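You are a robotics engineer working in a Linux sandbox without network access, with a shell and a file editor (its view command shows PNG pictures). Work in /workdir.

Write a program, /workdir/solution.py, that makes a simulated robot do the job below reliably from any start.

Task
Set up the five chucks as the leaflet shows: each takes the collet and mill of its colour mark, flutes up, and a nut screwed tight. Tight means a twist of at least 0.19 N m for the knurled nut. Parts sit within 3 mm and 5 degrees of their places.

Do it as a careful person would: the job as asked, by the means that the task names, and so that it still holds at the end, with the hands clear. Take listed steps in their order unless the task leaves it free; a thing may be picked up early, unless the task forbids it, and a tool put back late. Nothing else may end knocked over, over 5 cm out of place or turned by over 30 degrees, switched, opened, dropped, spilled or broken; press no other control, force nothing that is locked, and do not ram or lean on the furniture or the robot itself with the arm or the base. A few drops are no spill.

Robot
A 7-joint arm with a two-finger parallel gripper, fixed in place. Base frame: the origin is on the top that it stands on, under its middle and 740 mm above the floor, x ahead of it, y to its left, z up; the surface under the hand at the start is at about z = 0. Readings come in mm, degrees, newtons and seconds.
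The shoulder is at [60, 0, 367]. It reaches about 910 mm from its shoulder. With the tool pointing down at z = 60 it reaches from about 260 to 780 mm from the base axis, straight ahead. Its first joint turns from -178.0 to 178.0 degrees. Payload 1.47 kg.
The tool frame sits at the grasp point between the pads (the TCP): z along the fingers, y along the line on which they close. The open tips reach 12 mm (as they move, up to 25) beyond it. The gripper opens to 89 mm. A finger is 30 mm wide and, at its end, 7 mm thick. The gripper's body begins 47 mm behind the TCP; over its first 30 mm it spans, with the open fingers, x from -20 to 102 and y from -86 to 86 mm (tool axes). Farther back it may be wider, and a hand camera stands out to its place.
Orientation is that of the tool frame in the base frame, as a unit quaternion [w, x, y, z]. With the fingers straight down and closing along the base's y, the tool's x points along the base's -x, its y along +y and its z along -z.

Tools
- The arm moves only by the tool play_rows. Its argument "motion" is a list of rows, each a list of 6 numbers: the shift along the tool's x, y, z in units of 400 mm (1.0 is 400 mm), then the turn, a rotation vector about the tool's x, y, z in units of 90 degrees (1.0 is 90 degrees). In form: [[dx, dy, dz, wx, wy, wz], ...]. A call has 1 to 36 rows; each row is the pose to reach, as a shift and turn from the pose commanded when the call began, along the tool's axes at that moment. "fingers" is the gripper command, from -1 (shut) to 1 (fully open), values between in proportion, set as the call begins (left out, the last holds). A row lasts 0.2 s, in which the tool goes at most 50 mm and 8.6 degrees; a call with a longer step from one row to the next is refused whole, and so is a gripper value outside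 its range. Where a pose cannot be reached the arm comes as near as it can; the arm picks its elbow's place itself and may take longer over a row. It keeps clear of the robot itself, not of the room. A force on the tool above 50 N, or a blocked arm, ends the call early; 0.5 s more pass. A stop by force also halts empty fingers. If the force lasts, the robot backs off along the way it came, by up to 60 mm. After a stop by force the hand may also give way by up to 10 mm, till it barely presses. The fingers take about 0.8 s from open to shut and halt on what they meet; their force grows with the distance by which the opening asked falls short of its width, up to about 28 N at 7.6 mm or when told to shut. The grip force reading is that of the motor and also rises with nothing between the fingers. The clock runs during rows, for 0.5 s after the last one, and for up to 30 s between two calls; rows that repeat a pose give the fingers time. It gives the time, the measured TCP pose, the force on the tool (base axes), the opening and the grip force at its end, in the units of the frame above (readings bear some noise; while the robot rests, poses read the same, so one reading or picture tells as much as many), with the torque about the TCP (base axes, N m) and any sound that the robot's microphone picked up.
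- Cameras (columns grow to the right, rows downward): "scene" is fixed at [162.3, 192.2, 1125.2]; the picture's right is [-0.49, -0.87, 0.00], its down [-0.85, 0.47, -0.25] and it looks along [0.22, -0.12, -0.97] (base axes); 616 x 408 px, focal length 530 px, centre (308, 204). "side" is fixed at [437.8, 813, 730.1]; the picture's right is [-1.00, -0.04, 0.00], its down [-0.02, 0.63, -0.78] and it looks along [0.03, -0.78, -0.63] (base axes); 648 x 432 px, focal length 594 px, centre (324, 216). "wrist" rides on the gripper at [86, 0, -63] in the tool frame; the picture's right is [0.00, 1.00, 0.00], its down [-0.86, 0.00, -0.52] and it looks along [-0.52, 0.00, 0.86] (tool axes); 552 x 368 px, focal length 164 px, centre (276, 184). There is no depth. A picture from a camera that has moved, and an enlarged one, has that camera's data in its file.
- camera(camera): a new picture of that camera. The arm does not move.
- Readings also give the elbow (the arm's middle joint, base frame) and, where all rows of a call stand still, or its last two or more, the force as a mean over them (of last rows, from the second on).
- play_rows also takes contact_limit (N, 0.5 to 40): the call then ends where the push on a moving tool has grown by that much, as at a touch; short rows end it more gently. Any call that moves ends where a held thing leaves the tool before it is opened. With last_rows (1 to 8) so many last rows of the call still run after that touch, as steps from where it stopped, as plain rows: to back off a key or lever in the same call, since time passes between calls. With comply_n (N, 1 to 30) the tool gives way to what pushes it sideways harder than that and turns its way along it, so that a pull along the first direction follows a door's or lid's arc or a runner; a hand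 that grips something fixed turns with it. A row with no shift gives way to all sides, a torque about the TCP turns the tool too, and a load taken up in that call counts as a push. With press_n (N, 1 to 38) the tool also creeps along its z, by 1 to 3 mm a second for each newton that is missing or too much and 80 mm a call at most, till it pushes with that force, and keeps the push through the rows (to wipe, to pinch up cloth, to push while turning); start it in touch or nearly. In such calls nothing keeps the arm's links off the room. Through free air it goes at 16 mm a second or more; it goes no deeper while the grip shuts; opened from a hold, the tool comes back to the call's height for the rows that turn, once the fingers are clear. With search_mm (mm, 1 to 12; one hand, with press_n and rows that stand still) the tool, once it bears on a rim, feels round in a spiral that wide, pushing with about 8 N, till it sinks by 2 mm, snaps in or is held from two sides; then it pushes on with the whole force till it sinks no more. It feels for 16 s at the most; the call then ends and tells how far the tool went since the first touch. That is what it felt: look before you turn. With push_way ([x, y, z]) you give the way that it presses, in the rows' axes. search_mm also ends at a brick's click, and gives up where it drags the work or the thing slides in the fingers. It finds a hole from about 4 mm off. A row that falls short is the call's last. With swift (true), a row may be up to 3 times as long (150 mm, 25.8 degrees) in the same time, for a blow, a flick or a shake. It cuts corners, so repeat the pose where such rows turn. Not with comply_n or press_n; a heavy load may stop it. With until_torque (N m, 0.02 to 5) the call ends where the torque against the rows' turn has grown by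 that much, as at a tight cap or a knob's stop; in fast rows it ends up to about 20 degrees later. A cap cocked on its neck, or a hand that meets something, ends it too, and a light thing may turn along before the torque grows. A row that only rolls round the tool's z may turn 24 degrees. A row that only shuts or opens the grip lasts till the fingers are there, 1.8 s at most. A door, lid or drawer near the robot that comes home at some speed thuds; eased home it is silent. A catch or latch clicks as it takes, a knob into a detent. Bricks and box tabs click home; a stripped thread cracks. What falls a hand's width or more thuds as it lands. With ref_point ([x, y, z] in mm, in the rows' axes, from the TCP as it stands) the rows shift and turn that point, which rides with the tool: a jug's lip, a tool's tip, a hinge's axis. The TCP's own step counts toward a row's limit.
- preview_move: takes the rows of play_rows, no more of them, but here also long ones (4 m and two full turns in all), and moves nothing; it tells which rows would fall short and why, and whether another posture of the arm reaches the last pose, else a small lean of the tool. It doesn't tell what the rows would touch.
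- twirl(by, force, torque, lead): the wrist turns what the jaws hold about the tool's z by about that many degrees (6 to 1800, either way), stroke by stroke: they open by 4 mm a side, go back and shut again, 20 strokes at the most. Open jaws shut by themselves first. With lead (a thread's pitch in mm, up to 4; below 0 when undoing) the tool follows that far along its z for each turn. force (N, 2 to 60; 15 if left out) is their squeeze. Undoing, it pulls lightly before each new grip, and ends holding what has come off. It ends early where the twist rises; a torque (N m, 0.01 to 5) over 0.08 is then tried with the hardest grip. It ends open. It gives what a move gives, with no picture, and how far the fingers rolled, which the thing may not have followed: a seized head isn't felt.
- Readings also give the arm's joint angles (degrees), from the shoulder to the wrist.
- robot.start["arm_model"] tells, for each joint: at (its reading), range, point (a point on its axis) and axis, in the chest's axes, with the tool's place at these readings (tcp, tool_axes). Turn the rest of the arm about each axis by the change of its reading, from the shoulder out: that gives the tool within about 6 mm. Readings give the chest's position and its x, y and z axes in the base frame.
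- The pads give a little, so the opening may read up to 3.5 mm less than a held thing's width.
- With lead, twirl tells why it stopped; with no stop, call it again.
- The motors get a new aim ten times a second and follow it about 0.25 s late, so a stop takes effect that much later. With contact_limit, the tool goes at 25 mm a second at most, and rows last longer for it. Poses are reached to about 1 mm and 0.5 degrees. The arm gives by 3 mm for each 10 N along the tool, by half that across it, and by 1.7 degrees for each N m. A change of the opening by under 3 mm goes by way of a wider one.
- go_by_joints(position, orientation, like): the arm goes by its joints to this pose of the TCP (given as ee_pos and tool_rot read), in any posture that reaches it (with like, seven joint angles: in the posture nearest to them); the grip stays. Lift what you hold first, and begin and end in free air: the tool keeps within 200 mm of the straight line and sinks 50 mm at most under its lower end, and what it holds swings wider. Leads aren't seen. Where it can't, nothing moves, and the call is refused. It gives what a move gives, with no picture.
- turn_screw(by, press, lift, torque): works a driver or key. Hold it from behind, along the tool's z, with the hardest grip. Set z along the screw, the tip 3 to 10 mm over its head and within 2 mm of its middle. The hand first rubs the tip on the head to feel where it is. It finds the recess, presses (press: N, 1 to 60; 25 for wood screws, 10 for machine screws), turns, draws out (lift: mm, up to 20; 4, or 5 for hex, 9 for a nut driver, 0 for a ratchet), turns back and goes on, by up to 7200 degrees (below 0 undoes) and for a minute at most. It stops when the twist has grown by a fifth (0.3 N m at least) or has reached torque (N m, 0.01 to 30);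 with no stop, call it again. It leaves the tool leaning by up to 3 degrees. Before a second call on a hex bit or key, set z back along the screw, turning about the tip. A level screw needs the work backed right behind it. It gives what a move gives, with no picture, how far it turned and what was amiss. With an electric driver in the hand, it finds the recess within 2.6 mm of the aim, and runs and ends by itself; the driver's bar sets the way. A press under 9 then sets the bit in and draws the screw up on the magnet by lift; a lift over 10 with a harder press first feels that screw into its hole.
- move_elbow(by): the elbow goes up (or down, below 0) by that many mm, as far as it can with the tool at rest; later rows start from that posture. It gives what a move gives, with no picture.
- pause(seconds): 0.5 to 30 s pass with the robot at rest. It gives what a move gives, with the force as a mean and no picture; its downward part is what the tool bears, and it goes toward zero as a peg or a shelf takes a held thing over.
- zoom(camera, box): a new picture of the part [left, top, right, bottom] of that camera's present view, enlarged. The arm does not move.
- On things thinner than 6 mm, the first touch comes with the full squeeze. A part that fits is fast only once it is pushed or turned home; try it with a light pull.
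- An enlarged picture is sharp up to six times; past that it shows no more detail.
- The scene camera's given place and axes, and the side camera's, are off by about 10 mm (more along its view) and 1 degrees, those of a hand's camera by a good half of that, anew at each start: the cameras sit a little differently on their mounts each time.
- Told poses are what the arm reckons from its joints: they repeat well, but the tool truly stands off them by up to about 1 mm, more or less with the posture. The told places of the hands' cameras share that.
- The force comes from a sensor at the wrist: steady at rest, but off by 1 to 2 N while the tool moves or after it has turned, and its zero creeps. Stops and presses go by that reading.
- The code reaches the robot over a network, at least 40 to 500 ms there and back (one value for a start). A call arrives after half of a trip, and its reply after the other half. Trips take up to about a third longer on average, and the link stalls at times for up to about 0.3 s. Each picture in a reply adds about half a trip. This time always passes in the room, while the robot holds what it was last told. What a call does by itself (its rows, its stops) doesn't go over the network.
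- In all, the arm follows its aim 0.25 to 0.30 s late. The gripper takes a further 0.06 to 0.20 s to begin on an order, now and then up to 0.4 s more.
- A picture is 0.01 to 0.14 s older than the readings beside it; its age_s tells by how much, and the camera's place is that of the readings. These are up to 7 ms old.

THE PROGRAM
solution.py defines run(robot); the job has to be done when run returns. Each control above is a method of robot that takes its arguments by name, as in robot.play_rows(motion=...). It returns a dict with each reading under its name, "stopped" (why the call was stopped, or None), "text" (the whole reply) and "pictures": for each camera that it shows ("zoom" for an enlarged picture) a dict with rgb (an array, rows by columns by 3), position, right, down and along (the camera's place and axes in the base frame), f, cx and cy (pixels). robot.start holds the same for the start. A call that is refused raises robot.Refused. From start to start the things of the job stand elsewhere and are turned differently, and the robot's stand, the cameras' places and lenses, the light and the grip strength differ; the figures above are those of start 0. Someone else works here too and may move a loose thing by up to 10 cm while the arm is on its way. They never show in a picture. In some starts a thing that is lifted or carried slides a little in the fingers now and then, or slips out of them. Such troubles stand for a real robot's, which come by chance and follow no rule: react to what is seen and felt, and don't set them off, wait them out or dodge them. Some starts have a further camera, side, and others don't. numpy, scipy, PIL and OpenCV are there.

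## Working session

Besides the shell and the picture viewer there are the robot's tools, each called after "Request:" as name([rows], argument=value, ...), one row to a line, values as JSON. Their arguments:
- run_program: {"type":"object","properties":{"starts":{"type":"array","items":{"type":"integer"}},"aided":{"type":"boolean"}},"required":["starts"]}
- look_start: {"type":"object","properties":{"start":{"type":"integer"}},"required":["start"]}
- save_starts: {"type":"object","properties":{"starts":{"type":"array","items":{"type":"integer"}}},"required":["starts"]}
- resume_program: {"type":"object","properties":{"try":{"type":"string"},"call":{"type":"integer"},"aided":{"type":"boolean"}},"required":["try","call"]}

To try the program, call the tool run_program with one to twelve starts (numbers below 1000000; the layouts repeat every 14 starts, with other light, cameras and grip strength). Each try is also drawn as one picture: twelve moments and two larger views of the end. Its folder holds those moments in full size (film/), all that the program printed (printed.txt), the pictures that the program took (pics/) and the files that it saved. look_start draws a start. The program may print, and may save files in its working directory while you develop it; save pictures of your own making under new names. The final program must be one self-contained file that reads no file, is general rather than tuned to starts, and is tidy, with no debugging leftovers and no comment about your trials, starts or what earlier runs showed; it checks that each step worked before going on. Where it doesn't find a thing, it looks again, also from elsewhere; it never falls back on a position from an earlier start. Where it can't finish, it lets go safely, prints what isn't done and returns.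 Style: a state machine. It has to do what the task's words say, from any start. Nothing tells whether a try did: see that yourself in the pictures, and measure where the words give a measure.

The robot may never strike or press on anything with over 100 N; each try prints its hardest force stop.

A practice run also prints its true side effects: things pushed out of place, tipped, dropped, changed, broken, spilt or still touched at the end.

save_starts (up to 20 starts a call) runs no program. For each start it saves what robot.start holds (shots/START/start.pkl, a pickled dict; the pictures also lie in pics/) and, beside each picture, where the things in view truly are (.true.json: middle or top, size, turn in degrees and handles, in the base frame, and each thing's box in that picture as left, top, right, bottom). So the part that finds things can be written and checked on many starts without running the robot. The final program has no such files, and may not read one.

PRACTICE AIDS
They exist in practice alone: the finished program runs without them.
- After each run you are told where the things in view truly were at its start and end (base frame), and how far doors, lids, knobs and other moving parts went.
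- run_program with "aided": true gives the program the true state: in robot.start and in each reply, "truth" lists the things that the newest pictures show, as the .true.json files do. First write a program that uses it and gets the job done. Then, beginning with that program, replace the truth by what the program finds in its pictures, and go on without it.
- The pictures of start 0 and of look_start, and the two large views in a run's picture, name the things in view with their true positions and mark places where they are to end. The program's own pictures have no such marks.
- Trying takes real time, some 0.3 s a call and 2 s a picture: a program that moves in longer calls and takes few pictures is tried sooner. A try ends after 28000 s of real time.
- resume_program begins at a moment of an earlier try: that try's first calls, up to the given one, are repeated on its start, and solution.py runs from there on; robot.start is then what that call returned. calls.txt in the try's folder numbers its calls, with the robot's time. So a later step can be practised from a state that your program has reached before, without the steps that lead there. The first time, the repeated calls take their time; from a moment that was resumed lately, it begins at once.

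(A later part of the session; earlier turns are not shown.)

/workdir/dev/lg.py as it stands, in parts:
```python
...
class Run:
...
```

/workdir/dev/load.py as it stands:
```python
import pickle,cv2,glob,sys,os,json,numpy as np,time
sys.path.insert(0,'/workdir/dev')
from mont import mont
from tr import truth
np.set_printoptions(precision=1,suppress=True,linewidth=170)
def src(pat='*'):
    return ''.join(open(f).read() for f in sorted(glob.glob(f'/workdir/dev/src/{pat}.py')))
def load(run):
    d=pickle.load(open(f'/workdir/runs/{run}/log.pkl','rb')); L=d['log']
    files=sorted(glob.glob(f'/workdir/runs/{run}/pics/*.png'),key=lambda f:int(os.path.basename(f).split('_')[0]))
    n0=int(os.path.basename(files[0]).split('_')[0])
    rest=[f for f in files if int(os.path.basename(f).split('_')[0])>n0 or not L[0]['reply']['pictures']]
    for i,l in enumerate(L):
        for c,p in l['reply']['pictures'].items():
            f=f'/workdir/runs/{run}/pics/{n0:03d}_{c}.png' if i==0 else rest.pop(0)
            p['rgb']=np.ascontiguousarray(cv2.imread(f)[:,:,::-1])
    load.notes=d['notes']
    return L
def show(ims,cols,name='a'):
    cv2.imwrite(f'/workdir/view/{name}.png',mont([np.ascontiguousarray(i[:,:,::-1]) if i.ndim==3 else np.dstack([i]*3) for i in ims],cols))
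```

```bash
cd /workdir/dev && cat src/90_job.py hook.py rec.py lg.py
```

```text
# ----------------------------------------------------------------- the job

MOST_FAILURES = 7
THREAD_LEAD = 1.5
TIGHT = .3
BLIND = Solid(Frame.flat(0, 0), (-2e3, -2e3, -100), (2e3, 2e3, 290))


class State(Enum):
    SURVEY = auto()
    CALIBRATE = auto()
    MAP = auto()
    CHOOSE = auto()
    APPROACH = auto()
    GRASP = auto()
    CARRY = auto()
    PARK = auto()
    INSERT = auto()
    TIGHTEN = auto()
    VERIFY = auto()
    RECOVER = auto()
    RETIRE = auto()
    END = auto()


def stations(outline):
    """Postures high over the known mat, by azimuth, from which to survey it."""
    found = {}
    for azimuth, reach in product(range(-140, 75, 30), (440, 465, 490, 410, 380, 350)):
        q = plain_posture(azimuth, reach, 400, 20)
        inside = cv2.pointPolygonTest(outline, tool_at(q).p[:2].tolist(), True)
        if inside > 105 and self_gap(link_frames(q)) > 5:
            found.setdefault(azimuth, q)
    return found


class Job:
    """The state machine. Each state is the method of its name and returns the next state."""

    def __init__(self, robot):
        self.arm = Arm(robot)
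        self.eyes = Eyes(self.arm)
        self.overview = [View(picture) for picture in robot.start["pictures"].values()]
        self.parts = [kind(colour) for kind in (Collet, Mill, Nut) for colour in COLOURS]
        self.bench = None
        self.wide_views, self.views = [], []
        self.part = self.grip = self.pick = self.place = None
        self.parking = False
        self.held = None   # the part's frame in the tool's, while it is in the hand
        self.way_out = []  # poses that lead the hand back into free air

    def run(self):
        state = State.SURVEY
        while state is not State.END:
            note("state", state.name, str(self.part))
            try:
                state = getattr(self, state.name.lower())()
            except Trouble as trouble:
                print(f"{state.name.lower()}: {trouble}")
                note("trouble", state.name, str(trouble))
                state = State.RETIRE if state is State.RECOVER or self.part is None else State.RECOVER

    # -- the surroundings

    def things(self, without=None):
        parts = [part.solid() for part in self.parts if part.frame and part is not without]
        return self.bench.solids() + STAND + parts

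    def obstacles(self):
        return self.things(self.part) + self.bench.walls()

    def go(self, posture):
        if self.bench is None:
            space = Space([BLIND], [], hand_spheres(WIDE))
        elif self.held:
            hand = hand_spheres(self.arm.opening, self.part.spheres(self.held))
            space = Space(self.things(self.part), self.bench.walls(), hand)
        else:
            space = Space(self.things(), self.bench.walls(), hand_spheres(self.arm.opening))
        self.arm.travel(posture, space)

    def look_at(self, points, distance, slants, headings, rolls):
        """A list with a view of the points, or none; angles count from their azimuth."""
        middle = points.mean(0)
        headings, rolls = (azimuth_of(middle) + np.array(angles) for angles in (headings, rolls))
        plan = plan_look(middle, distance, slants, headings, rolls, self.things() + self.bench.walls())
        if plan.path is None:
            return []
        self.go(plan.posture)
        return [self.eyes.on(points)]

    def sight(self, part, frame, reach):
        """Where a part that should be within reach of frame truly is."""
        views = [self.eyes.on(part.surroundings(frame, reach + 10))]
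        return part.locate(views, frame, reach)

    def back_out(self):
        while self.way_out:
            self.arm.move(self.way_out.pop(), step=20)

    def holding(self):
        return abs(self.arm.opening - 2 * self.part.radius + .5) < 3

    def release(self):
        self.part.frame, self.held = self.arm.tool @ self.held, None
        self.arm.grip(2 * self.part.radius + FINGER_ROOM - 2)

    def over(self, foot):
        """The tool's pose at which the held part stands upright with its foot there."""
        axes = swing((self.arm.aim @ self.held).z, UP) @ self.arm.aim.R
        return Frame(foot - axes @ self.held.p, axes)

    def foot_height(self):
        return (self.arm.tool @ self.held).p[2]

    # -- the states

    def survey(self):
        """Sweeps the wrist camera over the whole bench."""
        if self.bench is None:
            self.arm.move(self.arm.aim.moved(UP * max(0, 380 - self.arm.tool.p[2])), opening=WIDE)
        self.wide_views, self.views, visited = [], [], []
        while True:
            ahead = {azimuth: q for azimuth, q in stations(mat_outline(self.overview + self.wide_views)).items()
                     if azimuth not in visited}
            if not ahead:
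                return State.MAP if self.bench else State.CALIBRATE
            visited.append(min(ahead, key=lambda azimuth: abs(azimuth - azimuth_of(self.arm.tool.p))))
            self.go(ahead[visited[-1]])
            if self.arm.opening < WIDE - 3:
                self.arm.grip(WIDE)
            self.wide_views.append(self.eyes.whole())
            self.views += [self.eyes.zoom((.5, row), .5) for row in (.27, .66)]

    def calibrate(self):
        """Finds how the wrist camera sits, by looking at the block from several sides."""
        self.bench = Bench(self.wide_views, self.views)
        block = self.bench.block
        labels = block.points(grid((-220, 220), (-80, -10), [LABEL_Z]))
        views = []
        for slant, heading, roll in ((0, 0, 85), (35, 90, 40), (35, 0, 0), (-20, 0, 0), (35, -90, -40), (0, 0, -85)):
            near = np.array([0, -1, 1, -2, 2])
            views += self.look_at(labels, 290, slant + 10 * near[:3], heading + 25 * near, roll + 15 * near)
        block = fit_block(self.views, block, self.bench.screens, (12, 7, 4), calibrate=True)
        block = fit_block(self.views + views, block, self.bench.screens, (14, 10, 7, 4), calibrate=True)
        fit_block(self.views + views, block, self.bench.screens, (2, 1.5), calibrate=True)
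        self.views += views
        note('mount', self.eyes.mount.error)
        return State.MAP

    def map(self):
        """Works out where the fixtures and the loose parts are."""
        self.bench = Bench(self.wide_views, self.views)
        for rack in self.bench.rack[:1]:
            corners = rack.frame.points(grid((-150, 150), (-80, 80), (20, 70)))
            for heading in (-30, 30):
                self.views += self.look_at(corners, 300, (40, 30, -40), heading + np.array([0, -20, 20]), (0, -30, 30))
        note('bench', self.bench.block, [s.frame for s in self.bench.leaflet[1:2] + self.bench.rack + self.bench.tray[:1]])
        self.find_parts()
        self.bench.add_rack_step([part for part in self.parts if part.kind == "mill" and part.frame])
        return State.CHOOSE

    def choose(self):
        """Takes the parts in the leaflet's order; one that gave trouble waits for the others of its kind."""
        given_up = {part.colour for part in self.parts if part.failures >= MOST_FAILURES}
        waiting = [part for part in self.parts if not part.done and part.colour not in given_up]
        if not waiting:
            return State.RETIRE
        self.part = min((part for part in waiting if part.kind == waiting[0].kind),
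                        key=lambda part: (part.failures, abs(reach_of(part.frame.p) - 450) if part.frame else np.inf))
        if self.part.frame is None:
            self.part.failures += 1
            return State.SURVEY
        return State.APPROACH

    def approach(self):
        """Plans the transfer, goes to the part and looks where it is now."""
        part = self.part
        self.grip, self.pick, self.place, self.parking = plan_transfer(
            part, self.bench.chuck(part.colour), self.bench.top, self.obstacles())
        note("plan", self.grip, self.pick, self.place, self.parking)
        self.arm.grip(2 * part.radius + FINGER_ROOM)
        self.go(self.pick.posture)
        expected, part.frame = part.frame, None
        part.frame = self.sight(part, expected, 15)
        shift = part.frame.p - expected.p
        if length(shift) > 8:
            return State.APPROACH
        self.pick = self.pick._replace(path=[tool.moved(shift) for tool in self.pick.path])
        return State.GRASP

    def grasp(self):
        """Goes down round the part, closes on it and lifts it."""
        arm, part = self.arm, self.part
        _, hover, lifted, grasp = self.pick.path
        arm.move(hover)
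        for back, tool in ((hover, lifted), (lifted, grasp)):
            self.way_out.append(back)
            if not arm.line(tool, contact_limit=5):
                raise Trouble(f"the hand met something on its way to the {part}")
        expected, part.frame = part.frame, None
        part.frame = self.sight(part, expected, 5)
        shift = part.frame.p - expected.p
        self.way_out = [hover.moved(shift), lifted.moved(shift)]
        if length(shift) > .7:
            arm.line(grasp.moved(shift), contact_limit=5)
        arm.grip(0)
        if not self.holding():
            raise Trouble(f"the fingers did not close on the {part}")
        held = arm.tool.inverse() @ part.frame
        self.held = Frame(held.p * [1, 0, 1], swing(held.z, held.z * [1, 0, 1]) @ held.R)
        self.back_out()
        return State.CARRY

    def carry(self):
        self.go(self.place.posture)
        if not self.holding():
            raise Trouble(f"the {self.part} has left the fingers")
        return State.PARK if self.parking else State.INSERT

    def park(self):
        """Stands the part on the mat, to be gripped anew."""
        _, hover, release = self.place.path
        foot = (release @ self.grip.inverse()).p
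        self.way_out = [self.over(foot + hover.p - release.p)]
        self.arm.move(self.way_out[0])
        self.arm.line(self.over(foot - UP * 4), contact_limit=3)
        self.release()
        self.part.frame, self.part.askew = Frame(foot), False
        self.back_out()
        return State.APPROACH

    def aim_at_chuck(self):
        """Looks how the part sits in the hand and where its chuck is; gives the latter."""
        part, bench = self.part, self.bench
        self.eyes.zoom((.5, .35), .65)
        note("blockview", bench.block)
        chuck = bench.chuck(part.colour)
        in_hand = self.arm.tool @ self.held
        views = [self.eyes.on(np.r_[part.surroundings(in_hand, 6), chuck.points(circle(26, 95, 8))])]
        self.held = self.arm.tool.inverse() @ part.locate_held(views, in_hand)
        if part.kind == "mill":
            chuck = Collet(part.colour).locate(views, chuck.moved(UP * Collet.seat), 3)
        note("aim", self.held, chuck)
        return chuck.p * [1, 1, 0]

    def insert(self):
        """Lowers the part onto its chuck until it is felt to be home."""
        arm, part = self.arm, self.part
        axis = self.aim_at_chuck()
        home = release_height(part, self.held.inverse())
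        self.way_out = [self.over(axis + UP * (part.entry + 22))]
        arm.move(self.way_out[0])
        arm.move(self.over(axis + UP * (part.entry + 5)))
        arm.line(self.over(axis + UP * (home - (0 if part.kind == "collet" else 2))), contact_limit=4)
        note("foot", self.foot_height(), home)
        if part.kind == "mill" and self.foot_height() > part.entry - 4:
            down = (-UP @ arm.aim.R).tolist()
            arm.call("play_rows", arm.aim, motion=[[0] * 6] * 10, press_n=5, search_mm=3, push_way=down)
            arm.aim = arm.tool
            arm.line(arm.aim.moved(UP * (home - 2 - self.foot_height())), contact_limit=4)
            note("foot", self.foot_height(), home)
        if self.foot_height() > home + {"collet": 12, "mill": 25, "nut": 3}[part.kind]:
            raise Trouble(f"the {part} does not go home")
        self.release()
        part.frame = Frame(axis + UP * part.seat)
        return State.TIGHTEN if part.kind == "nut" else State.VERIFY

    def tighten(self):
        """Screws the nut down stroke by stroke, until the wrist feels that it is tight."""
        arm, part = self.arm, self.part
        start = Frame(np.r_[part.frame.p[:2], arm.tool.p[2]], swing(arm.aim.z, -UP) @ arm.aim.R)
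        turned = 0.
        while True:
            arm.move(start.moved(-UP * THREAD_LEAD * turned / 360))
            arm.grip(0)
            idle = arm.torque[2]
            roll = arm.roll(self.place.stroke, 23, THREAD_LEAD, until_torque=.12)
            note("stroke", roll, idle, arm.torque[2], arm.force)
            while roll < self.place.stroke - 3 and abs(arm.torque[2] - idle) < TIGHT:
                roll += arm.roll(2, 2, THREAD_LEAD)
                note("creep", roll, idle, arm.torque[2], arm.force)
            twist = abs(arm.torque[2] - idle)
            turned += roll
            arm.grip(2 * part.radius + FINGER_ROOM - 2)
            if twist >= TIGHT:
                break
            if turned > 2000:
                raise Trouble(f"the {part} does not get tight")
            arm.roll(-roll, 23, 0)
        note("tight", turned, twist)
        part.frame = part.frame.moved(-UP * 4.5)
        self.way_out = [arm.aim.moved(UP * 70)]
        return State.VERIFY

    def verify(self):
        """Draws the hand back and looks whether the part sits as it should."""
        part = self.part
        self.back_out()
        seat = part.frame
        seen = self.sight(part, seat, 5)
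        note("verify", seen.p - seat.p)
        part.done = True
        return State.CHOOSE

    def recover(self):
        """Gets the hand back into free air after a step has failed."""
        self.part.failures += 1
        if self.held and self.holding():
            self.back_out()
            return State.CARRY if self.part.failures < MOST_FAILURES else State.RETIRE
        if self.held:
            self.held = self.part.frame = None
        self.arm.grip(2 * self.part.radius + FINGER_ROOM)
        self.back_out()
        return State.CHOOSE

    def retire(self):
        """Takes the hand clear of the work and tells what is left undone."""
        try:
            self.go(plain_posture(azimuth_of(self.arm.tool.p), 440, 400, 20))
            self.eyes.on(self.bench.block.points(grid((-220, 220), (-70, 70), (35, 150))))
        except Trouble as trouble:
            print(f"retire: {trouble}")
        for part in self.parts:
            if not part.done:
                print(f"not done: the {part}")
        return State.END


def run(robot):
    Job(robot).run()

# ---- development only: parts from the truth
def _find_parts(self):
    seen = {}; nuts = []
    for l in LOG[getattr(self, '_n', 0):]:
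        for t in l['reply'].get('truth', []):
            if 'nut' in t['name']:
                nuts = [n for n in nuts if length(np.subtract(n['centre'], t['centre'])) > 20] + [t]
            else: seen[t['name']] = t
    nuts = [n for n in nuts if n['centre'][2] < 60]
    for p in self.parts:
        if p.done: continue
        t = (nuts.pop() if nuts else None) if p.kind == 'nut' else next((t for n, t in seen.items() if p.colour in n and p.kind in n), None)
        p.frame = t and Frame(np.array(t['centre']) - UP * p.height / 2)
        if t: p.askew = t['tilt'] > 4
Job.find_parts = _find_parts
_survey = Job.survey
def _survey2(self):
    self._n = len(LOG)
    if sum(n[1:3] == ('state', 'SURVEY') for n in NOTES) > 3: return State.RETIRE
    return _survey(self)
Job.survey = _survey2
def _true(part, frame):
    T = [t for t in LOG[-1]['reply'].get('truth', []) if part.kind in t['name'] and (part.kind == 'nut' or part.colour in t['name'])]
    mid = frame.point(UP * part.height / 2)
    if not T: return frame, 0
    t = min(T, key=lambda t: length(t['centre'] - mid))
    return frame.moved(t['centre'] - mid), t['tilt']
_locate = Part.locate
def _locate2(self, views, frame, reach):
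    true, tilt = _true(self, frame)
    try: seen = _locate(self, views, frame, reach)
    except Trouble: seen = None
    note('T locate', self.kind, self.colour, frame, reach, seen, true, tilt)
    if length(true.p - frame.p) > reach + 3 or tilt > 20: raise Trouble(f'truly, the {self} is off by {(true.p - frame.p).round()} tilt {tilt}')
    return seen if seen and length(seen.p - true.p) < 2.5 else true
Part.locate = _locate2
_held = Part.locate_held
def _held2(self, views, frame):
    true, tilt = _true(self, frame); seen = _held(self, views, frame)
    note('T held', self.kind, self.colour, frame, 0, seen, true, tilt)
    if length(true.p - frame.p) > 3 or tilt > 3: print(f'truly, the {self} slid by {(true.p - frame.p).round()} tilt {tilt}')
    return seen if length(seen.p - true.p) < 2.5 else true
Part.locate_held = _held2
MOST_FAILURES = 3


# ---- development only: recorder
import pickle as _pickle, time as _time, traceback as _tb
_run = run
LOG = []
class _Rec:
    def __init__(s, robot):
        s._r = robot; s.start = robot.start; s.Refused = robot.Refused
        s._add('start', {}, robot.start)
    def _add(s, name, kw, r):
        d = {k: v for k, v in r.items() if k != 'pictures'}
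        d['pictures'] = {c: {k: v for k, v in p.items() if k != 'rgb'} for c, p in r.get('pictures', {}).items()}
        d['text'] = '\n'.join(l for l in d.get('text', '').split('\n') if not l.startswith('truth'))
        LOG.append(dict(name=name, kw=kw, reply=d, wall=_time.time(), cpu=_time.process_time(),
                        stack=[f.name for f in _tb.extract_stack()[-9:-2]]))
    def __getattr__(s, name):
        def f(**kw):
            try: r = getattr(s._r, name)(**kw)
            except s._r.Refused as e:
                s._add(name, kw, dict(refused=str(e))); raise
            s._add(name, kw, r); return r
        return f
def _plain(x):
    if isinstance(x, Frame): return dict(F=(x.p, x.R))
    if isinstance(x, (tuple, list)): return [_plain(y) for y in x]
    return x
def run(robot):
    np.set_printoptions(precision=1, suppress=True, linewidth=170)
    try: _run(_Rec(robot))
    finally:
        _pickle.dump(dict(log=LOG, notes=_plain(NOTES)), open('log.pkl', 'wb'))
        print('calls', len(LOG), 'wall', round(LOG[-1]['wall'] - LOG[0]['wall']), 'cpu', round(LOG[-1]['cpu'] - LOG[0]['cpu']))
from load import *
exec(src())
def thaw(x):
    if isinstance(x,dict) and 'F' in x: return Frame(*x['F'])
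    if isinstance(x,list): return [thaw(y) for y in x]
    return x
def toolof(r): return Frame(np.array(r['ee_pos']),Rotation.from_quat(np.roll(r['tool_rot'],-1)).as_matrix())
class Run:
    def __init__(s,name):
        s.name=name=name if '_start' in name else name.replace('_','_start')
        d=pickle.load(open(f'/workdir/runs/{name}/log.pkl','rb')); s.L=d['log']; s.N=thaw(d['notes']); s.m=Mount()
        files=sorted(glob.glob(f'/workdir/runs/{name}/pics/*.png'),key=lambda f:int(os.path.basename(f).split('_')[0]))
        n0=int(os.path.basename(files[0]).split('_')[0]); rest=[f for f in files if int(os.path.basename(f).split('_')[0])>n0 or not s.L[0]['reply']['pictures']]
        for i,l in enumerate(s.L):
            r=l['reply']
            if 'ee_pos' in r: tool,o,q=toolof(r),r['opening'],np.array(r['joint angles'])
            l['tool'],l['opening'],l['q']=tool,o,q
            for c,p in r['pictures'].items():
                p['file']=f'/workdir/runs/{name}/pics/{n0:03d}_{c}.png' if i==0 else rest.pop(0)
                if c=='wrist' or l['kw'].get('camera')=='wrist': s.m.compare(Frame(np.array(p['position'])),tool); l['pic']=p
        for n in s.notes('mount'): s.m.error=n[2]
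        if os.path.exists(f'/tmp/cal_{name}.pkl'): s.m.error,s.block=thaw(pickle.load(open(f'/tmp/cal_{name}.pkl','rb')))
        s.bias=np.mean(s.m.offsets,0); s.gain=1.
        W=[i for i,l in enumerate(s.L) if l['name']=='camera' and 'pic' in l][:7]
        if W: s.gain=np.median([s.view(i).gain*np.ones(3) for i in W],0)
    def notes(s,*k): return [n for n in s.N if n[1] in k]
    def view(s,i):
        while 'pic' not in s.L[i]: i-=1
        p=s.L[i]['pic']; return View(dict(p,rgb=np.ascontiguousarray(cv2.imread(p['file'])[:,:,::-1])),s.m,s.L[i]['opening'],s.gain)
    def brief(s,i):
        l=s.L[i]; r=l['reply']; kw={k:(np.round(v,1).tolist() if k in('like','position') else v) for k,v in l['kw'].items() if k not in('motion','orientation','camera','position')}
        if 'motion' in l['kw']: kw['m']=(len(l['kw']['motion']),(np.array(l['kw']['motion'][-1])*[400,400,400,90,90,90]).round(1).tolist())
        x=[t[:90] for t in r.get('text','').split('\n') if any(w in t for w in('stop','reach','sound','went','hear'))]
        return ' '.join(map(str,[i,l['name'],kw,'->',r.get('refused','')]+([r['ee_pos'],'F',r['force'],'o',r['opening'],l['q'].round()] if 'ee_pos' in r else [])+x))
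def draw(v,solids,im=None,col=(255,0,255)):
    im=v.rgb.clip(0,255).astype(np.uint8) if im is None else im
    for s in solids:
        if s.round:
            for z in (s.low[2],s.high[2]): cv2.polylines(im,[np.int32(np.clip(v.project(s.frame.points(circle(s.high[0],z))),-5e3,5e3)*16)],True,col,1,cv2.LINE_AA,4)
        else:
            P=grid(*zip(s.low,s.high)); u=np.int32(np.clip(v.project(s.frame.points(P)),-5e3,5e3)*16)
            for i in range(8):
                for j in range(i):
                    if (P[i]!=P[j]).sum()==1: cv2.line(im,tuple(u[i]),tuple(u[j]),col,1,cv2.LINE_AA,4)
    return im
if __name__=='__main__':
    R=Run(sys.argv[1])
    if len(sys.argv)>2:
        for i in range(int(sys.argv[2]),int(sys.argv[3])):
            for n in R.notes('state','trouble'):
                if n[0]==i: print('  #',n[1:])
            print(R.brief(i))
    else:
        for n in R.notes('trouble'): print(n)
```

```bash
cd /workdir/dev && cat load.py ed.py par.sh p1.py f1.py recal.py t3.py; ls ../runs; ls /tmp/cal_* /tmp/bench*; ls ../runs/010_start7 ../runs/010_start7/film; df -h /workdir | tail -1
```

```text
import pickle,cv2,glob,sys,os,json,numpy as np,time
sys.path.insert(0,'/workdir/dev')
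from mont import mont
from tr import truth
np.set_printoptions(precision=1,suppress=True,linewidth=170)
def src(pat='*'):
    return ''.join(open(f).read() for f in sorted(glob.glob(f'/workdir/dev/src/{pat}.py')))
def load(run):
    d=pickle.load(open(f'/workdir/runs/{run}/log.pkl','rb')); L=d['log']
    files=sorted(glob.glob(f'/workdir/runs/{run}/pics/*.png'),key=lambda f:int(os.path.basename(f).split('_')[0]))
    n0=int(os.path.basename(files[0]).split('_')[0])
    rest=[f for f in files if int(os.path.basename(f).split('_')[0])>n0 or not L[0]['reply']['pictures']]
    for i,l in enumerate(L):
        for c,p in l['reply']['pictures'].items():
            f=f'/workdir/runs/{run}/pics/{n0:03d}_{c}.png' if i==0 else rest.pop(0)
            p['rgb']=np.ascontiguousarray(cv2.imread(f)[:,:,::-1])
    load.notes=d['notes']
    return L
def show(ims,cols,name='a'):
    cv2.imwrite(f'/workdir/view/{name}.png',mont([np.ascontiguousarray(i[:,:,::-1]) if i.ndim==3 else np.dstack([i]*3) for i in ims],cols))
import glob
def path(f): return glob.glob(f"/workdir/dev/src/{f}*.py")[0] if isinstance(f,int) else f
def sub(f,a,b):
    f=path(f); s=open(f).read(); assert s.count(a)==1,(f,a,s.count(a)); open(f,'w').write(s.replace(a,b))
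def between(f,a,b,new):
    f=path(f); s=open(f).read(); assert s.count(a)==1,(f,a,s.count(a)); i=s.index(a); j=s.index(b,i+1) if b else len(s); open(f,'w').write(s[:i]+new+s[j:])
#!/bin/bash
# usage: par.sh script.py args...  (splits args over 2 cpus)
s=$1; shift; export OMP_NUM_THREADS=1 OPENBLAS_NUM_THREADS=1
rm -f /tmp/par_*.txt
printf "%s\n" "$@" | xargs -P2 -I{} sh -c "python $s {} > /tmp/par_{}.txt 2>&1"
for a in "$@"; do cat /tmp/par_$a.txt; done
from lg import *
KIND={K.kind:K for K in (Collet,Mill,Nut)}
def cases(R):
    st=None
    for n in R.N:
        if n[1]=='state': st=n[2]
        if n[1] in('T locate','T held'):
            yield dict(i=n[0]-1,state=st,held=n[1]=='T held',part=KIND[n[2]](n[3]),frame=n[4],reach=n[5],seen=n[6],true=n[7],tilt=n[8])
if __name__=='__main__':
  import collections
  for s in sys.argv[1:]:
    R=Run(s); D=collections.defaultdict(list)
    for c in cases(R):
        T=R.L[c['i']]['tool']; h=unit(T.R[:,0]*[1,1,0]); A=np.array([h,np.cross(h,UP),UP])
        D[(c['part'].kind,c['state'],c['held'])].append('none' if c['seen'] is None else ','.join('%.1f'%x for x in (A@(c['seen'].p-c['true'].p))[:2+c['held']]))
    print(s)
    for k,v in D.items(): print('  ',*k,' '.join(v))
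from p1 import *
def survey(R,k=0):
    i1=R.notes('bench')[k][0]; i0=max([n[0] for n in R.notes('state') if n[2]=='SURVEY' and n[0]<i1])
    W=[R.view(i) for i in range(i0,i1) if R.L[i]['name']=='camera']; V=[R.view(i) for i in range(i0,i1) if R.L[i]['name']=='zoom']
    T=[]
    for l in R.L[(i0 if k else 0):i1]:
        for t in l['reply'].get('truth',[]): T=[u for u in T if u['name']!=t['name'] or 'nut' in u['name'] and length(np.subtract(u['centre'],t['centre']))>20]+[t]
    return W,V,T
if __name__=='__main__':
  for s in sys.argv[1:]:
    R=Run(s); W,V,T=survey(R); t=[time.time()]; B=Bench(W,V); t.append(time.time()); F=Finder(V,B)
    print('==',s,len(V),[n[2:] for n in NOTES if n[1] in('fixture',)],'holes',[B.rack[0].frame.local(x['centre']+R.bias)[:2].round().tolist() for x in T if x['foot_top_z'][0]==5][:7])
    for K in (Collet,Mill):
        o=''
        for c in COLOURS:
            p=K(c); C=F.candidates(p); tt=[x for x in T if c in x['name'] and p.kind in x['name']]
            if not tt: o+=' unseen'; continue
            e=[length(f.point(UP*p.height/2)-tt[0]['centre']-R.bias) for _,f in C]
            good=max([x[0] for x,d in zip(C,e) if d<8],default=0); bad=max([(x[0],x[1].p.round().tolist(),x[1].z[2]>.9) for x,d in zip(C,e) if d>=8],default=(0,0))
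            o+=' %s %.2f/%.2f e%.0f%s'%(c[0],good,bad[0],e[0] if e else -1,' !!'+str(bad[1:]) if bad[0]>=good-.1 else '')
        print('  ',o)
    C=F.candidates(Nut('red')); N=np.array([x['centre'] for x in T if 'nut' in x['name']])+R.bias; K=[]
    for sc,f in C:
        if all(length(f.p-g.p)>40 for _,g in K): K.append((sc,f))
    t.append(time.time())
    print('   ',' '.join('%.2f e%.0f'%(sc,length(N[:,:2]-f.p[:2]).min()) for sc,f in K[:7]),K[5][1].p,np.diff(t))
from p1 import *
for s in sys.argv[1:]:
    R=Run(s); block=R.notes('bench')[0][2]; scr=STAND[:4]+leaflet_solids(R.notes('bench')[0][3][0])[:1]; i0=R.notes('mount')[0][0]
    V=[R.view(i) for i,l in enumerate(R.L[:i0]) if l['name']=='zoom']
    b=fit_block(V,block,scr,(4,2,1.5),True); pickle.dump([R.m.error,dict(F=(b.p,b.R))],open(f'/tmp/cal_{R.name}.pkl','wb'))
    print(s,R.m.error,(b.p-R.bias-R.L[0]['reply']['truth'][0]['centre'])@b.R)
from t1 import *
def world(s):
    f=f'/tmp/bench{s}.pkl'
    B=Bench.__new__(Bench)
    if not os.path.exists(f):
        V,m=views(f'008_start{s}',(0,1)); B=Bench(V); T=truth(s)[0]
        b=Frame.flat(*T['centre'][:2],T['yaw'])
        def si(v): return [(w,m.true(w.told,v[3:]),b@Frame.flat(*v[:3]),label_edges) for w in V]
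        fit_block(V,B.block,B.screens,(12,7,4,2),True)
        x,sh=align(np.r_[0,0,0,m.error*0],np.array([.05,.05,.3,6,6,6,.7,.7,.7]),si,(16,12,7,4,2),B.screens); m.error=x[3:]; print(x,sh)
        B=Bench(V); B.block=b; pickle.dump(B.__dict__,open(f,'wb'))
    B.__dict__=pickle.load(open(f,'rb'))
    P=[]
    for t in truth(s)+([dict(name='green-topped collet',centre=[532,-70,20])] if s==8 else []):
        k=[K for K in (Collet,Mill,Nut) if K.kind in t['name']]
        if k:
            p=k[0](None if k[0] is Nut else t['name'].split('-')[0]); p.frame=Frame(np.array(t['centre'])-UP*p.height/2); P.append(p)
    B.add_rack_step([p for p in P if p.kind=='mill'])
    return B,sorted(P,key=lambda p:(p.kind,reach_of(p.frame.p)*(-1 if p.kind=='nut' else 1)))
if __name__=='__main__':
  for s in map(int,sys.argv[1:]):
    B,P=world(s); print('==',s); cs=list(COLOURS); q=plain_posture(-30,450,400,15)
    for p in P:
        t=time.time(); th=B.solids()+STAND+[o.solid() for o in P if o is not p]; S=th+B.walls(); c=p.colour or cs.pop(); n=[]
        try:
            g,a,b,park=plan_transfer(p,B.chuck(c),B.top,S); t1=time.time()
            n.append(len(Router(Space(th+[p.solid()],B.walls(),hand_spheres(2*p.radius+12)),q,a.posture).find())-1)
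            n.append(len(Router(Space(th,B.walls(),hand_spheres(2*p.radius,p.spheres(g.inverse()))),nearest_posture(a.path[1],a.posture),b.posture).find())-1); q=b.posture
            lean=round(np.degrees(np.arcsin(g.R[2,0])))
            if abs(lean)>20 or a.cost>5 or time.time()-t>9 or max(n)>3: print('  ',p,p.frame.p[:2],'lean',lean,'hi %.0f'%(g.p-p.grip(lean).p)[2],'pick %.1f place %.1f'%(a.cost,b.cost),a.posture.round(),(a.path[1].p-a.path[2].p).round(),n,'t%.0f+%.0f'%(t1-t,time.time()-t1))
        except Trouble as e: print('  ',p,p.frame.p,e)
        p.frame=B.chuck(c,80.5 if p.kind=='nut' else 62)
002_start0
003_start0
004_start0
004_start12
004_start2
004_start8
005_start2
006_start7
007_start16
007_start2
007_start30
008_start0
008_start1
008_start10
008_start12
008_start13
008_start2
008_start3
008_start4
008_start5
008_start6
008_start8
008_start9
009_start2
009_start7
010_start13
010_start2
010_start3
010_start4
010_start7
010_start8
/tmp/bench0.pkl
/tmp/bench1.pkl
/tmp/bench10.pkl
/tmp/bench12.pkl
/tmp/bench13.pkl
/tmp/bench2.pkl
/tmp/bench3.pkl
/tmp/bench4.pkl
/tmp/bench5.pkl
/tmp/bench6.pkl
/tmp/bench8.pkl
/tmp/bench9.pkl
/tmp/cal_010_start13.pkl
/tmp/cal_010_start2.pkl
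/tmp/cal_010_start3.pkl
/tmp/cal_010_start4.pkl
/tmp/cal_010_start7.pkl
/tmp/cal_010_start8.pkl
../runs/010_start7:
calls.txt
film
film.png
log.pkl
pics
printed.txt
solution.py

../runs/010_start7/film:
00_0s.png
01_30s.png
02_77s.png
03_100s.png
04_127s.png
05_184s.png
06_247s.png
07_365s.png
08_458s.png
09_569s.png
10_779s.png
11_861s.png
/dev/vda        252G  2.0G   80G   3% /
```

View /workdir/start0/pics/000_scene.png

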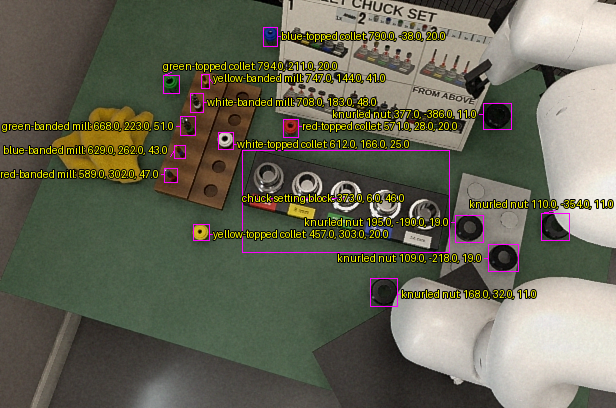

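```bash
cd /workdir/dev && cat > g1.py <<'E'
from lg import *
for s in sys.argv[1:]:
    R=Run(s); print('==',s)
    for i,l in enumerate(R.L):
        r=l['reply']
        if 'refused' in r: print(i,R.L[i-1]['q'].round(),'->',np.round(l['kw'].get('like',0)),R.L[i-1]['tool'].p.round(),np.round(l['kw'].get('position',0)),r['refused'][:200])
        elif r.get('stopped') and 'contact' not in str(r['stopped']) and 'torque' not in str(r['stopped']): print(i,l['name'],l['stack'][-4:],r['stopped'])
E
python g1.py 010_13 010_3 010_8 010_4 010_2 010_7 | cut -c1-330
```

```text
== 010_13
138 [ -9.  25.  12. 133.  60.  -4.  32.] -> [ -3.  28.  18. 143.  92. -32.  22.] [572. -46. 119.] [422. -76.  86.] it found no way there; nothing moved
139 [ -9.  25.  12. 133.  60.  -4.  32.] -> [ -3.  28.  18. 143.  91. -32.  22.] [572. -46. 119.] [423. -76.  86.] it found no way there; nothing moved
140 [ -9.  25.  12. 133.  60.  -4.  32.] -> [ -3.  28.  18. 143.  91. -32.  22.] [572. -46. 119.] [423. -76.  86.] it found no way there; nothing moved
== 010_3
153 play_rows ['run', 'insert', 'line', 'call'] stopped in row 2: the force on the tool changed by as much as was asked; the commanded pose now lies on the row's line, as far along as the tool got
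172 play_rows ['run', 'insert', 'line', 'call'] stopped in row 1: the force on the tool changed by as much as was asked; the commanded pose now lies on the row's line, as far along as the tool got
174 play_rows ['run', 'insert', 'line', 'call'] stopped in row 1: the force on the tool changed by as much as was asked; the commanded pose now lies on the row's line, as far along as the tool got
193 play_rows ['run', 'insert', 'line', 'call'] stopped in row 2: the force on the tool changed by as much as was asked; the commanded pose now lies on the row's line, as far along as the tool got
212 play_rows ['run', 'insert', 'line', 'call'] stopped in row 2: the force on the tool changed by as much as was asked; the commanded pose now lies on the row's line, as far along as the tool got
231 play_rows ['run', 'insert', 'line', 'call'] stopped in row 2: the force on the tool changed by as much as was asked; the commanded pose now lies on the row's line, as far along as the tool got
253 play_rows ['run', 'insert', 'line', 'call'] stopped in row 3: the force on the tool changed by as much as was asked; the commanded pose now lies on the row's line, as far along as the tool got
301 play_rows ['run', 'insert', 'line', 'call'] stopped in row 3: the force on the tool changed by as much as was asked; the commanded pose now lies on the row's line, as far along as the tool got
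349 play_rows ['run', 'insert', 'line', 'call'] stopped in row 3: the force on the tool changed by as much as was asked; the commanded pose now lies on the row's line, as far along as the tool got
395 [  32.   20.  -90.  147. -147.  -37.   12.] -> [ 53.  -7. -64. 149. -98.   6. -19.] [ 226. -176.  164.] [491. -20. 211.] it found no way there; nothing moved
396 [  32.   20.  -90.  147. -147.  -37.   12.] -> [ 59. -19. -41. 154. -57.  27. -53.] [ 226. -176.  164.] [448. 129. 242.] it found no way there; nothing moved
397 [  32.   20.  -90.  147. -147.  -37.   12.] -> [ 59. -19. -41. 154. -57.  27. -53.] [ 226. -176.  164.] [448. 129. 242.] it found no way there; nothing moved
399 [ -15.   10.  -59.  141. -165.  -34.   12.] -> [-32.  -6. -29. 137. -83.   7.   6.] [ 153. -245.  165.] [ 359. -433.  330.] it found no way there; nothing moved
== 010_8
185 play_rows ['back_out', 'move', 'line', 'call'] stopped in row 1: the held thing left the tool; the commanded pose is now the measured one
203 play_rows ['run', 'insert', 'line', 'call'] stopped in row 2: the force on the tool changed by as much as was asked; the commanded pose now lies on the row's line, as far along as the tool got
224 play_rows ['run', 'insert', 'line', 'call'] stopped in row 1: the force on the tool changed by as much as was asked; the commanded pose now lies on the row's line, as far along as the tool got
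226 play_rows ['run', 'insert', 'line', 'call'] stopped in row 1: the force on the tool changed by as much as was asked; the commanded pose now lies on the row's line, as far along as the tool got
233 play_rows ['run', 'insert', 'line', 'call'] stopped in row 1: the force on the tool changed by as much as was asked; the commanded pose now lies on the row's line, as far along as the tool got
234 play_rows ['run', 'run', 'insert', 'call'] stopped in row 10: it sank and bears again, or is held from two sides; the commanded pose is now the measured one
235 play_rows ['run', 'insert', 'line', 'call'] stopped in row 1: the force on the tool changed by as much as was asked; the commanded pose now lies on the row's line, as far along as the tool got
251 go_by_joints ['carry', 'go', 'travel', 'call'] the held thing left the tool; the commanded pose is now the measured one
270 play_rows ['run', 'insert', 'line', 'call'] stopped in row 1: the force on the tool changed by as much as was asked; the commanded pose now lies on the row's line, as far along as the tool got
271 play_rows ['run', 'run', 'insert', 'call'] stopped in row 10: it sank and bears again, or is held from two sides; the commanded pose is now the measured one
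272 play_rows ['run', 'insert', 'line', 'call'] stopped in row 1: the force on the tool changed by as much as was asked; the commanded pose now lies on the row's line, as far along as the tool got
319 play_rows ['run', 'insert', 'line', 'call'] stopped in row 2: the force on the tool changed by as much as was asked; the commanded pose now lies on the row's line, as far along as the tool got
339 play_rows ['run', 'insert', 'line', 'call'] stopped in row 2: the force on the tool changed by as much as was asked; the commanded pose now lies on the row's line, as far along as the tool got
361 play_rows ['run', 'insert', 'line', 'call'] stopped in row 3: the force on the tool changed by as much as was asked; the commanded pose now lies on the row's line, as far along as the tool got
409 play_rows ['run', 'insert', 'line', 'call'] stopped in row 3: the force on the tool passed its limit at 50 N (the readings are from after the stop); the commanded pose is now the measured one
453 play_rows ['run', 'park', 'line', 'call'] stopped in row 2: the force on the tool changed by as much as was asked; the commanded pose now lies on the row's line, as far along as the tool got
472 play_rows ['run', 'insert', 'line', 'call'] stopped in row 3: the force on the tool changed by as much as was asked; the commanded pose now lies on the row's line, as far along as the tool got
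534 play_rows ['run', 'park', 'line', 'call'] stopped in row 2: the force on the tool changed by as much as was asked; the commanded pose now lies on the row's line, as far along as the tool got
553 play_rows ['run', 'insert', 'line', 'call'] stopped in row 3: the force on the tool changed by as much as was asked; the commanded pose now lies on the row's line, as far along as the tool got
596 play_rows ['run', 'park', 'line', 'call'] stopped in row 2: the force on the tool changed by as much as was asked; the commanded pose now lies on the row's line, as far along as the tool got
615 play_rows ['run', 'insert', 'line', 'call'] stopped in row 3: the force on the tool changed by as much as was asked; the commanded pose now lies on the row's line, as far along as the tool got
== 010_4
141 play_rows ['run', 'insert', 'line', 'call'] stopped in row 1: the force on the tool changed by as much as was asked; the commanded pose now lies on the row's line, as far along as the tool got
162 play_rows ['run', 'insert', 'line', 'call'] stopped in row 1: the force on the tool changed by as much as was asked; the commanded pose now lies on the row's line, as far along as the tool got
184 play_rows ['run', 'insert', 'line', 'call'] stopped in row 2: the force on the tool changed by as much as was asked; the commanded pose now lies on the row's line, as far along as the tool got
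204 play_rows ['run', 'insert', 'line', 'call'] stopped in row 2: the force on the tool changed by as much as was asked; the commanded pose now lies on the row's line, as far along as the tool got
223 play_rows ['run', 'park', 'line', 'call'] stopped in row 2: the force on the tool changed by as much as was asked; the commanded pose now lies on the row's line, as far along as the tool got
244 play_rows ['run', 'insert', 'line', 'call'] stopped in row 3: the force on the tool changed by as much as was asked; the commanded pose now lies on the row's line, as far along as the tool got
294 play_rows ['run', 'insert', 'line', 'call'] stopped in row 3: the force on the tool changed by as much as was asked; the commanded pose now lies on the row's line, as far along as the tool got
335 play_rows ['run', 'park', 'line', 'call'] stopped in row 2: the force on the tool changed by as much as was asked; the commanded pose now lies on the row's line, as far along as the tool got
355 play_rows ['run', 'insert', 'line', 'call'] stopped in row 3: the force on the tool changed by as much as was asked; the commanded pose now lies on the row's line, as far along as the tool got
402 play_rows ['run', 'park', 'line', 'call'] stopped in row 2: the force on the tool changed by as much as was asked; the commanded pose now lies on the row's line, as far along as the tool got
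420 play_rows ['run', 'insert', 'line', 'call'] stopped in row 3: the force on the tool changed by as much as was asked; the commanded pose now lies on the row's line, as far along as the tool got
== 010_2
154 play_rows ['run', 'insert', 'line', 'call'] stopped in row 1: the force on the tool changed by as much as was asked; the commanded pose now lies on the row's line, as far along as the tool got
175 play_rows ['run', 'insert', 'line', 'call'] stopped in row 2: the force on the tool changed by as much as was asked; the commanded pose now lies on the row's line, as far along as the tool got
194 play_rows ['run', 'insert', 'line', 'call'] stopped in row 2: the force on the tool changed by as much as was asked; the commanded pose now lies on the row's line, as far along as the tool got
215 play_rows ['run', 'insert', 'line', 'call'] stopped in row 2: the force on the tool changed by as much as was asked; the commanded pose now lies on the row's line, as far along as the tool got
236 play_rows ['run', 'insert', 'line', 'call'] stopped in row 1: the force on the tool changed by as much as was asked; the commanded pose now lies on the row's line, as far along as the tool got
257 play_rows ['run', 'park', 'line', 'call'] stopped in row 2: the force on the tool changed by as much as was asked; the commanded pose now lies on the row's line, as far along as the tool got
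278 play_rows ['run', 'insert', 'line', 'call'] stopped in row 3: the force on the tool changed by as much as was asked; the commanded pose now lies on the row's line, as far along as the tool got
326 play_rows ['run', 'insert', 'line', 'call'] stopped in row 3: the force on the tool changed by as much as was asked; the commanded pose now lies on the row's line, as far along as the tool got
375 play_rows ['run', 'insert', 'line', 'call'] stopped in row 3: the force on the tool changed by as much as was asked; the commanded pose now lies on the row's line, as far along as the tool got
426 play_rows ['run', 'insert', 'line', 'call'] stopped in row 3: the force on the tool changed by as much as was asked; the commanded pose now lies on the row's line, as far along as the tool got
473 play_rows ['run', 'insert', 'line', 'call'] stopped in row 3: the force on the tool changed by as much as was asked; the commanded pose now lies on the row's line, as far along as the tool got
== 010_7
157 play_rows ['run', 'insert', 'line', 'call'] stopped in row 1: the force on the tool changed by as much as was asked; the commanded pose now lies on the row's line, as far along as the tool got
159 play_rows ['run', 'insert', 'line', 'call'] stopped in row 1: the force on the tool changed by as much as was asked; the commanded pose now lies on the row's line, as far along as the tool got
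179 play_rows ['run', 'insert', 'line', 'call'] stopped in row 1: the force on the tool changed by as much as was asked; the commanded pose now lies on the row's line, as far along as the tool got
180 play_rows ['run', 'run', 'insert', 'call'] stopped in row 10: it sank and bears again, or is held from two sides; the commanded pose is now the measured one
200 play_rows ['run', 'insert', 'line', 'call'] stopped in row 1: the force on the tool changed by as much as was asked; the commanded pose now lies on the row's line, as far along as the tool got
201 play_rows ['run', 'run', 'insert', 'call'] stopped in row 10: it sank and bears again, or is held from two sides; the commanded pose is now the measured one
222 play_rows ['run', 'insert', 'line', 'call'] stopped in row 2: the force on the tool changed by as much as was asked; the commanded pose now lies on the row's line, as far along as the tool got
243 play_rows ['run', 'insert', 'line', 'call'] stopped in row 1: the force on the tool changed by as much as was asked; the commanded pose now lies on the row's line, as far along as the tool got
266 play_rows ['run', 'insert', 'line', 'call'] stopped in row 3: the force on the tool changed by as much as was asked; the commanded pose now lies on the row's line, as far along as the tool got
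311 play_rows ['run', 'park', 'line', 'call'] stopped in row 2: the force on the tool changed by as much as was asked; the commanded pose now lies on the row's line, as far along as the tool got
331 play_rows ['run', 'insert', 'line', 'call'] stopped in row 3: the force on the tool changed by as much as was asked; the commanded pose now lies on the row's line, as far along as the tool got
386 play_rows ['run', 'insert', 'line', 'call'] stopped in row 3: the force on the tool changed by as much as was asked; the commanded pose now lies on the row's line, as far along as the tool got
437 play_rows ['run', 'insert', 'line', 'call'] stopped in row 3: the force on the tool changed by as much as was asked; the commanded pose now lies on the row's line, as far along as the tool got
479 play_rows ['run', 'park', 'line', 'call'] stopped in row 2: the force on the tool changed by as much as was asked; the commanded pose now lies on the row's line, as far along as the tool got
498 play_rows ['run', 'insert', 'line', 'call'] stopped in row 3: the force on the tool changed by as much as was asked; the commanded pose now lies on the row's line, as far along as the tool got
```

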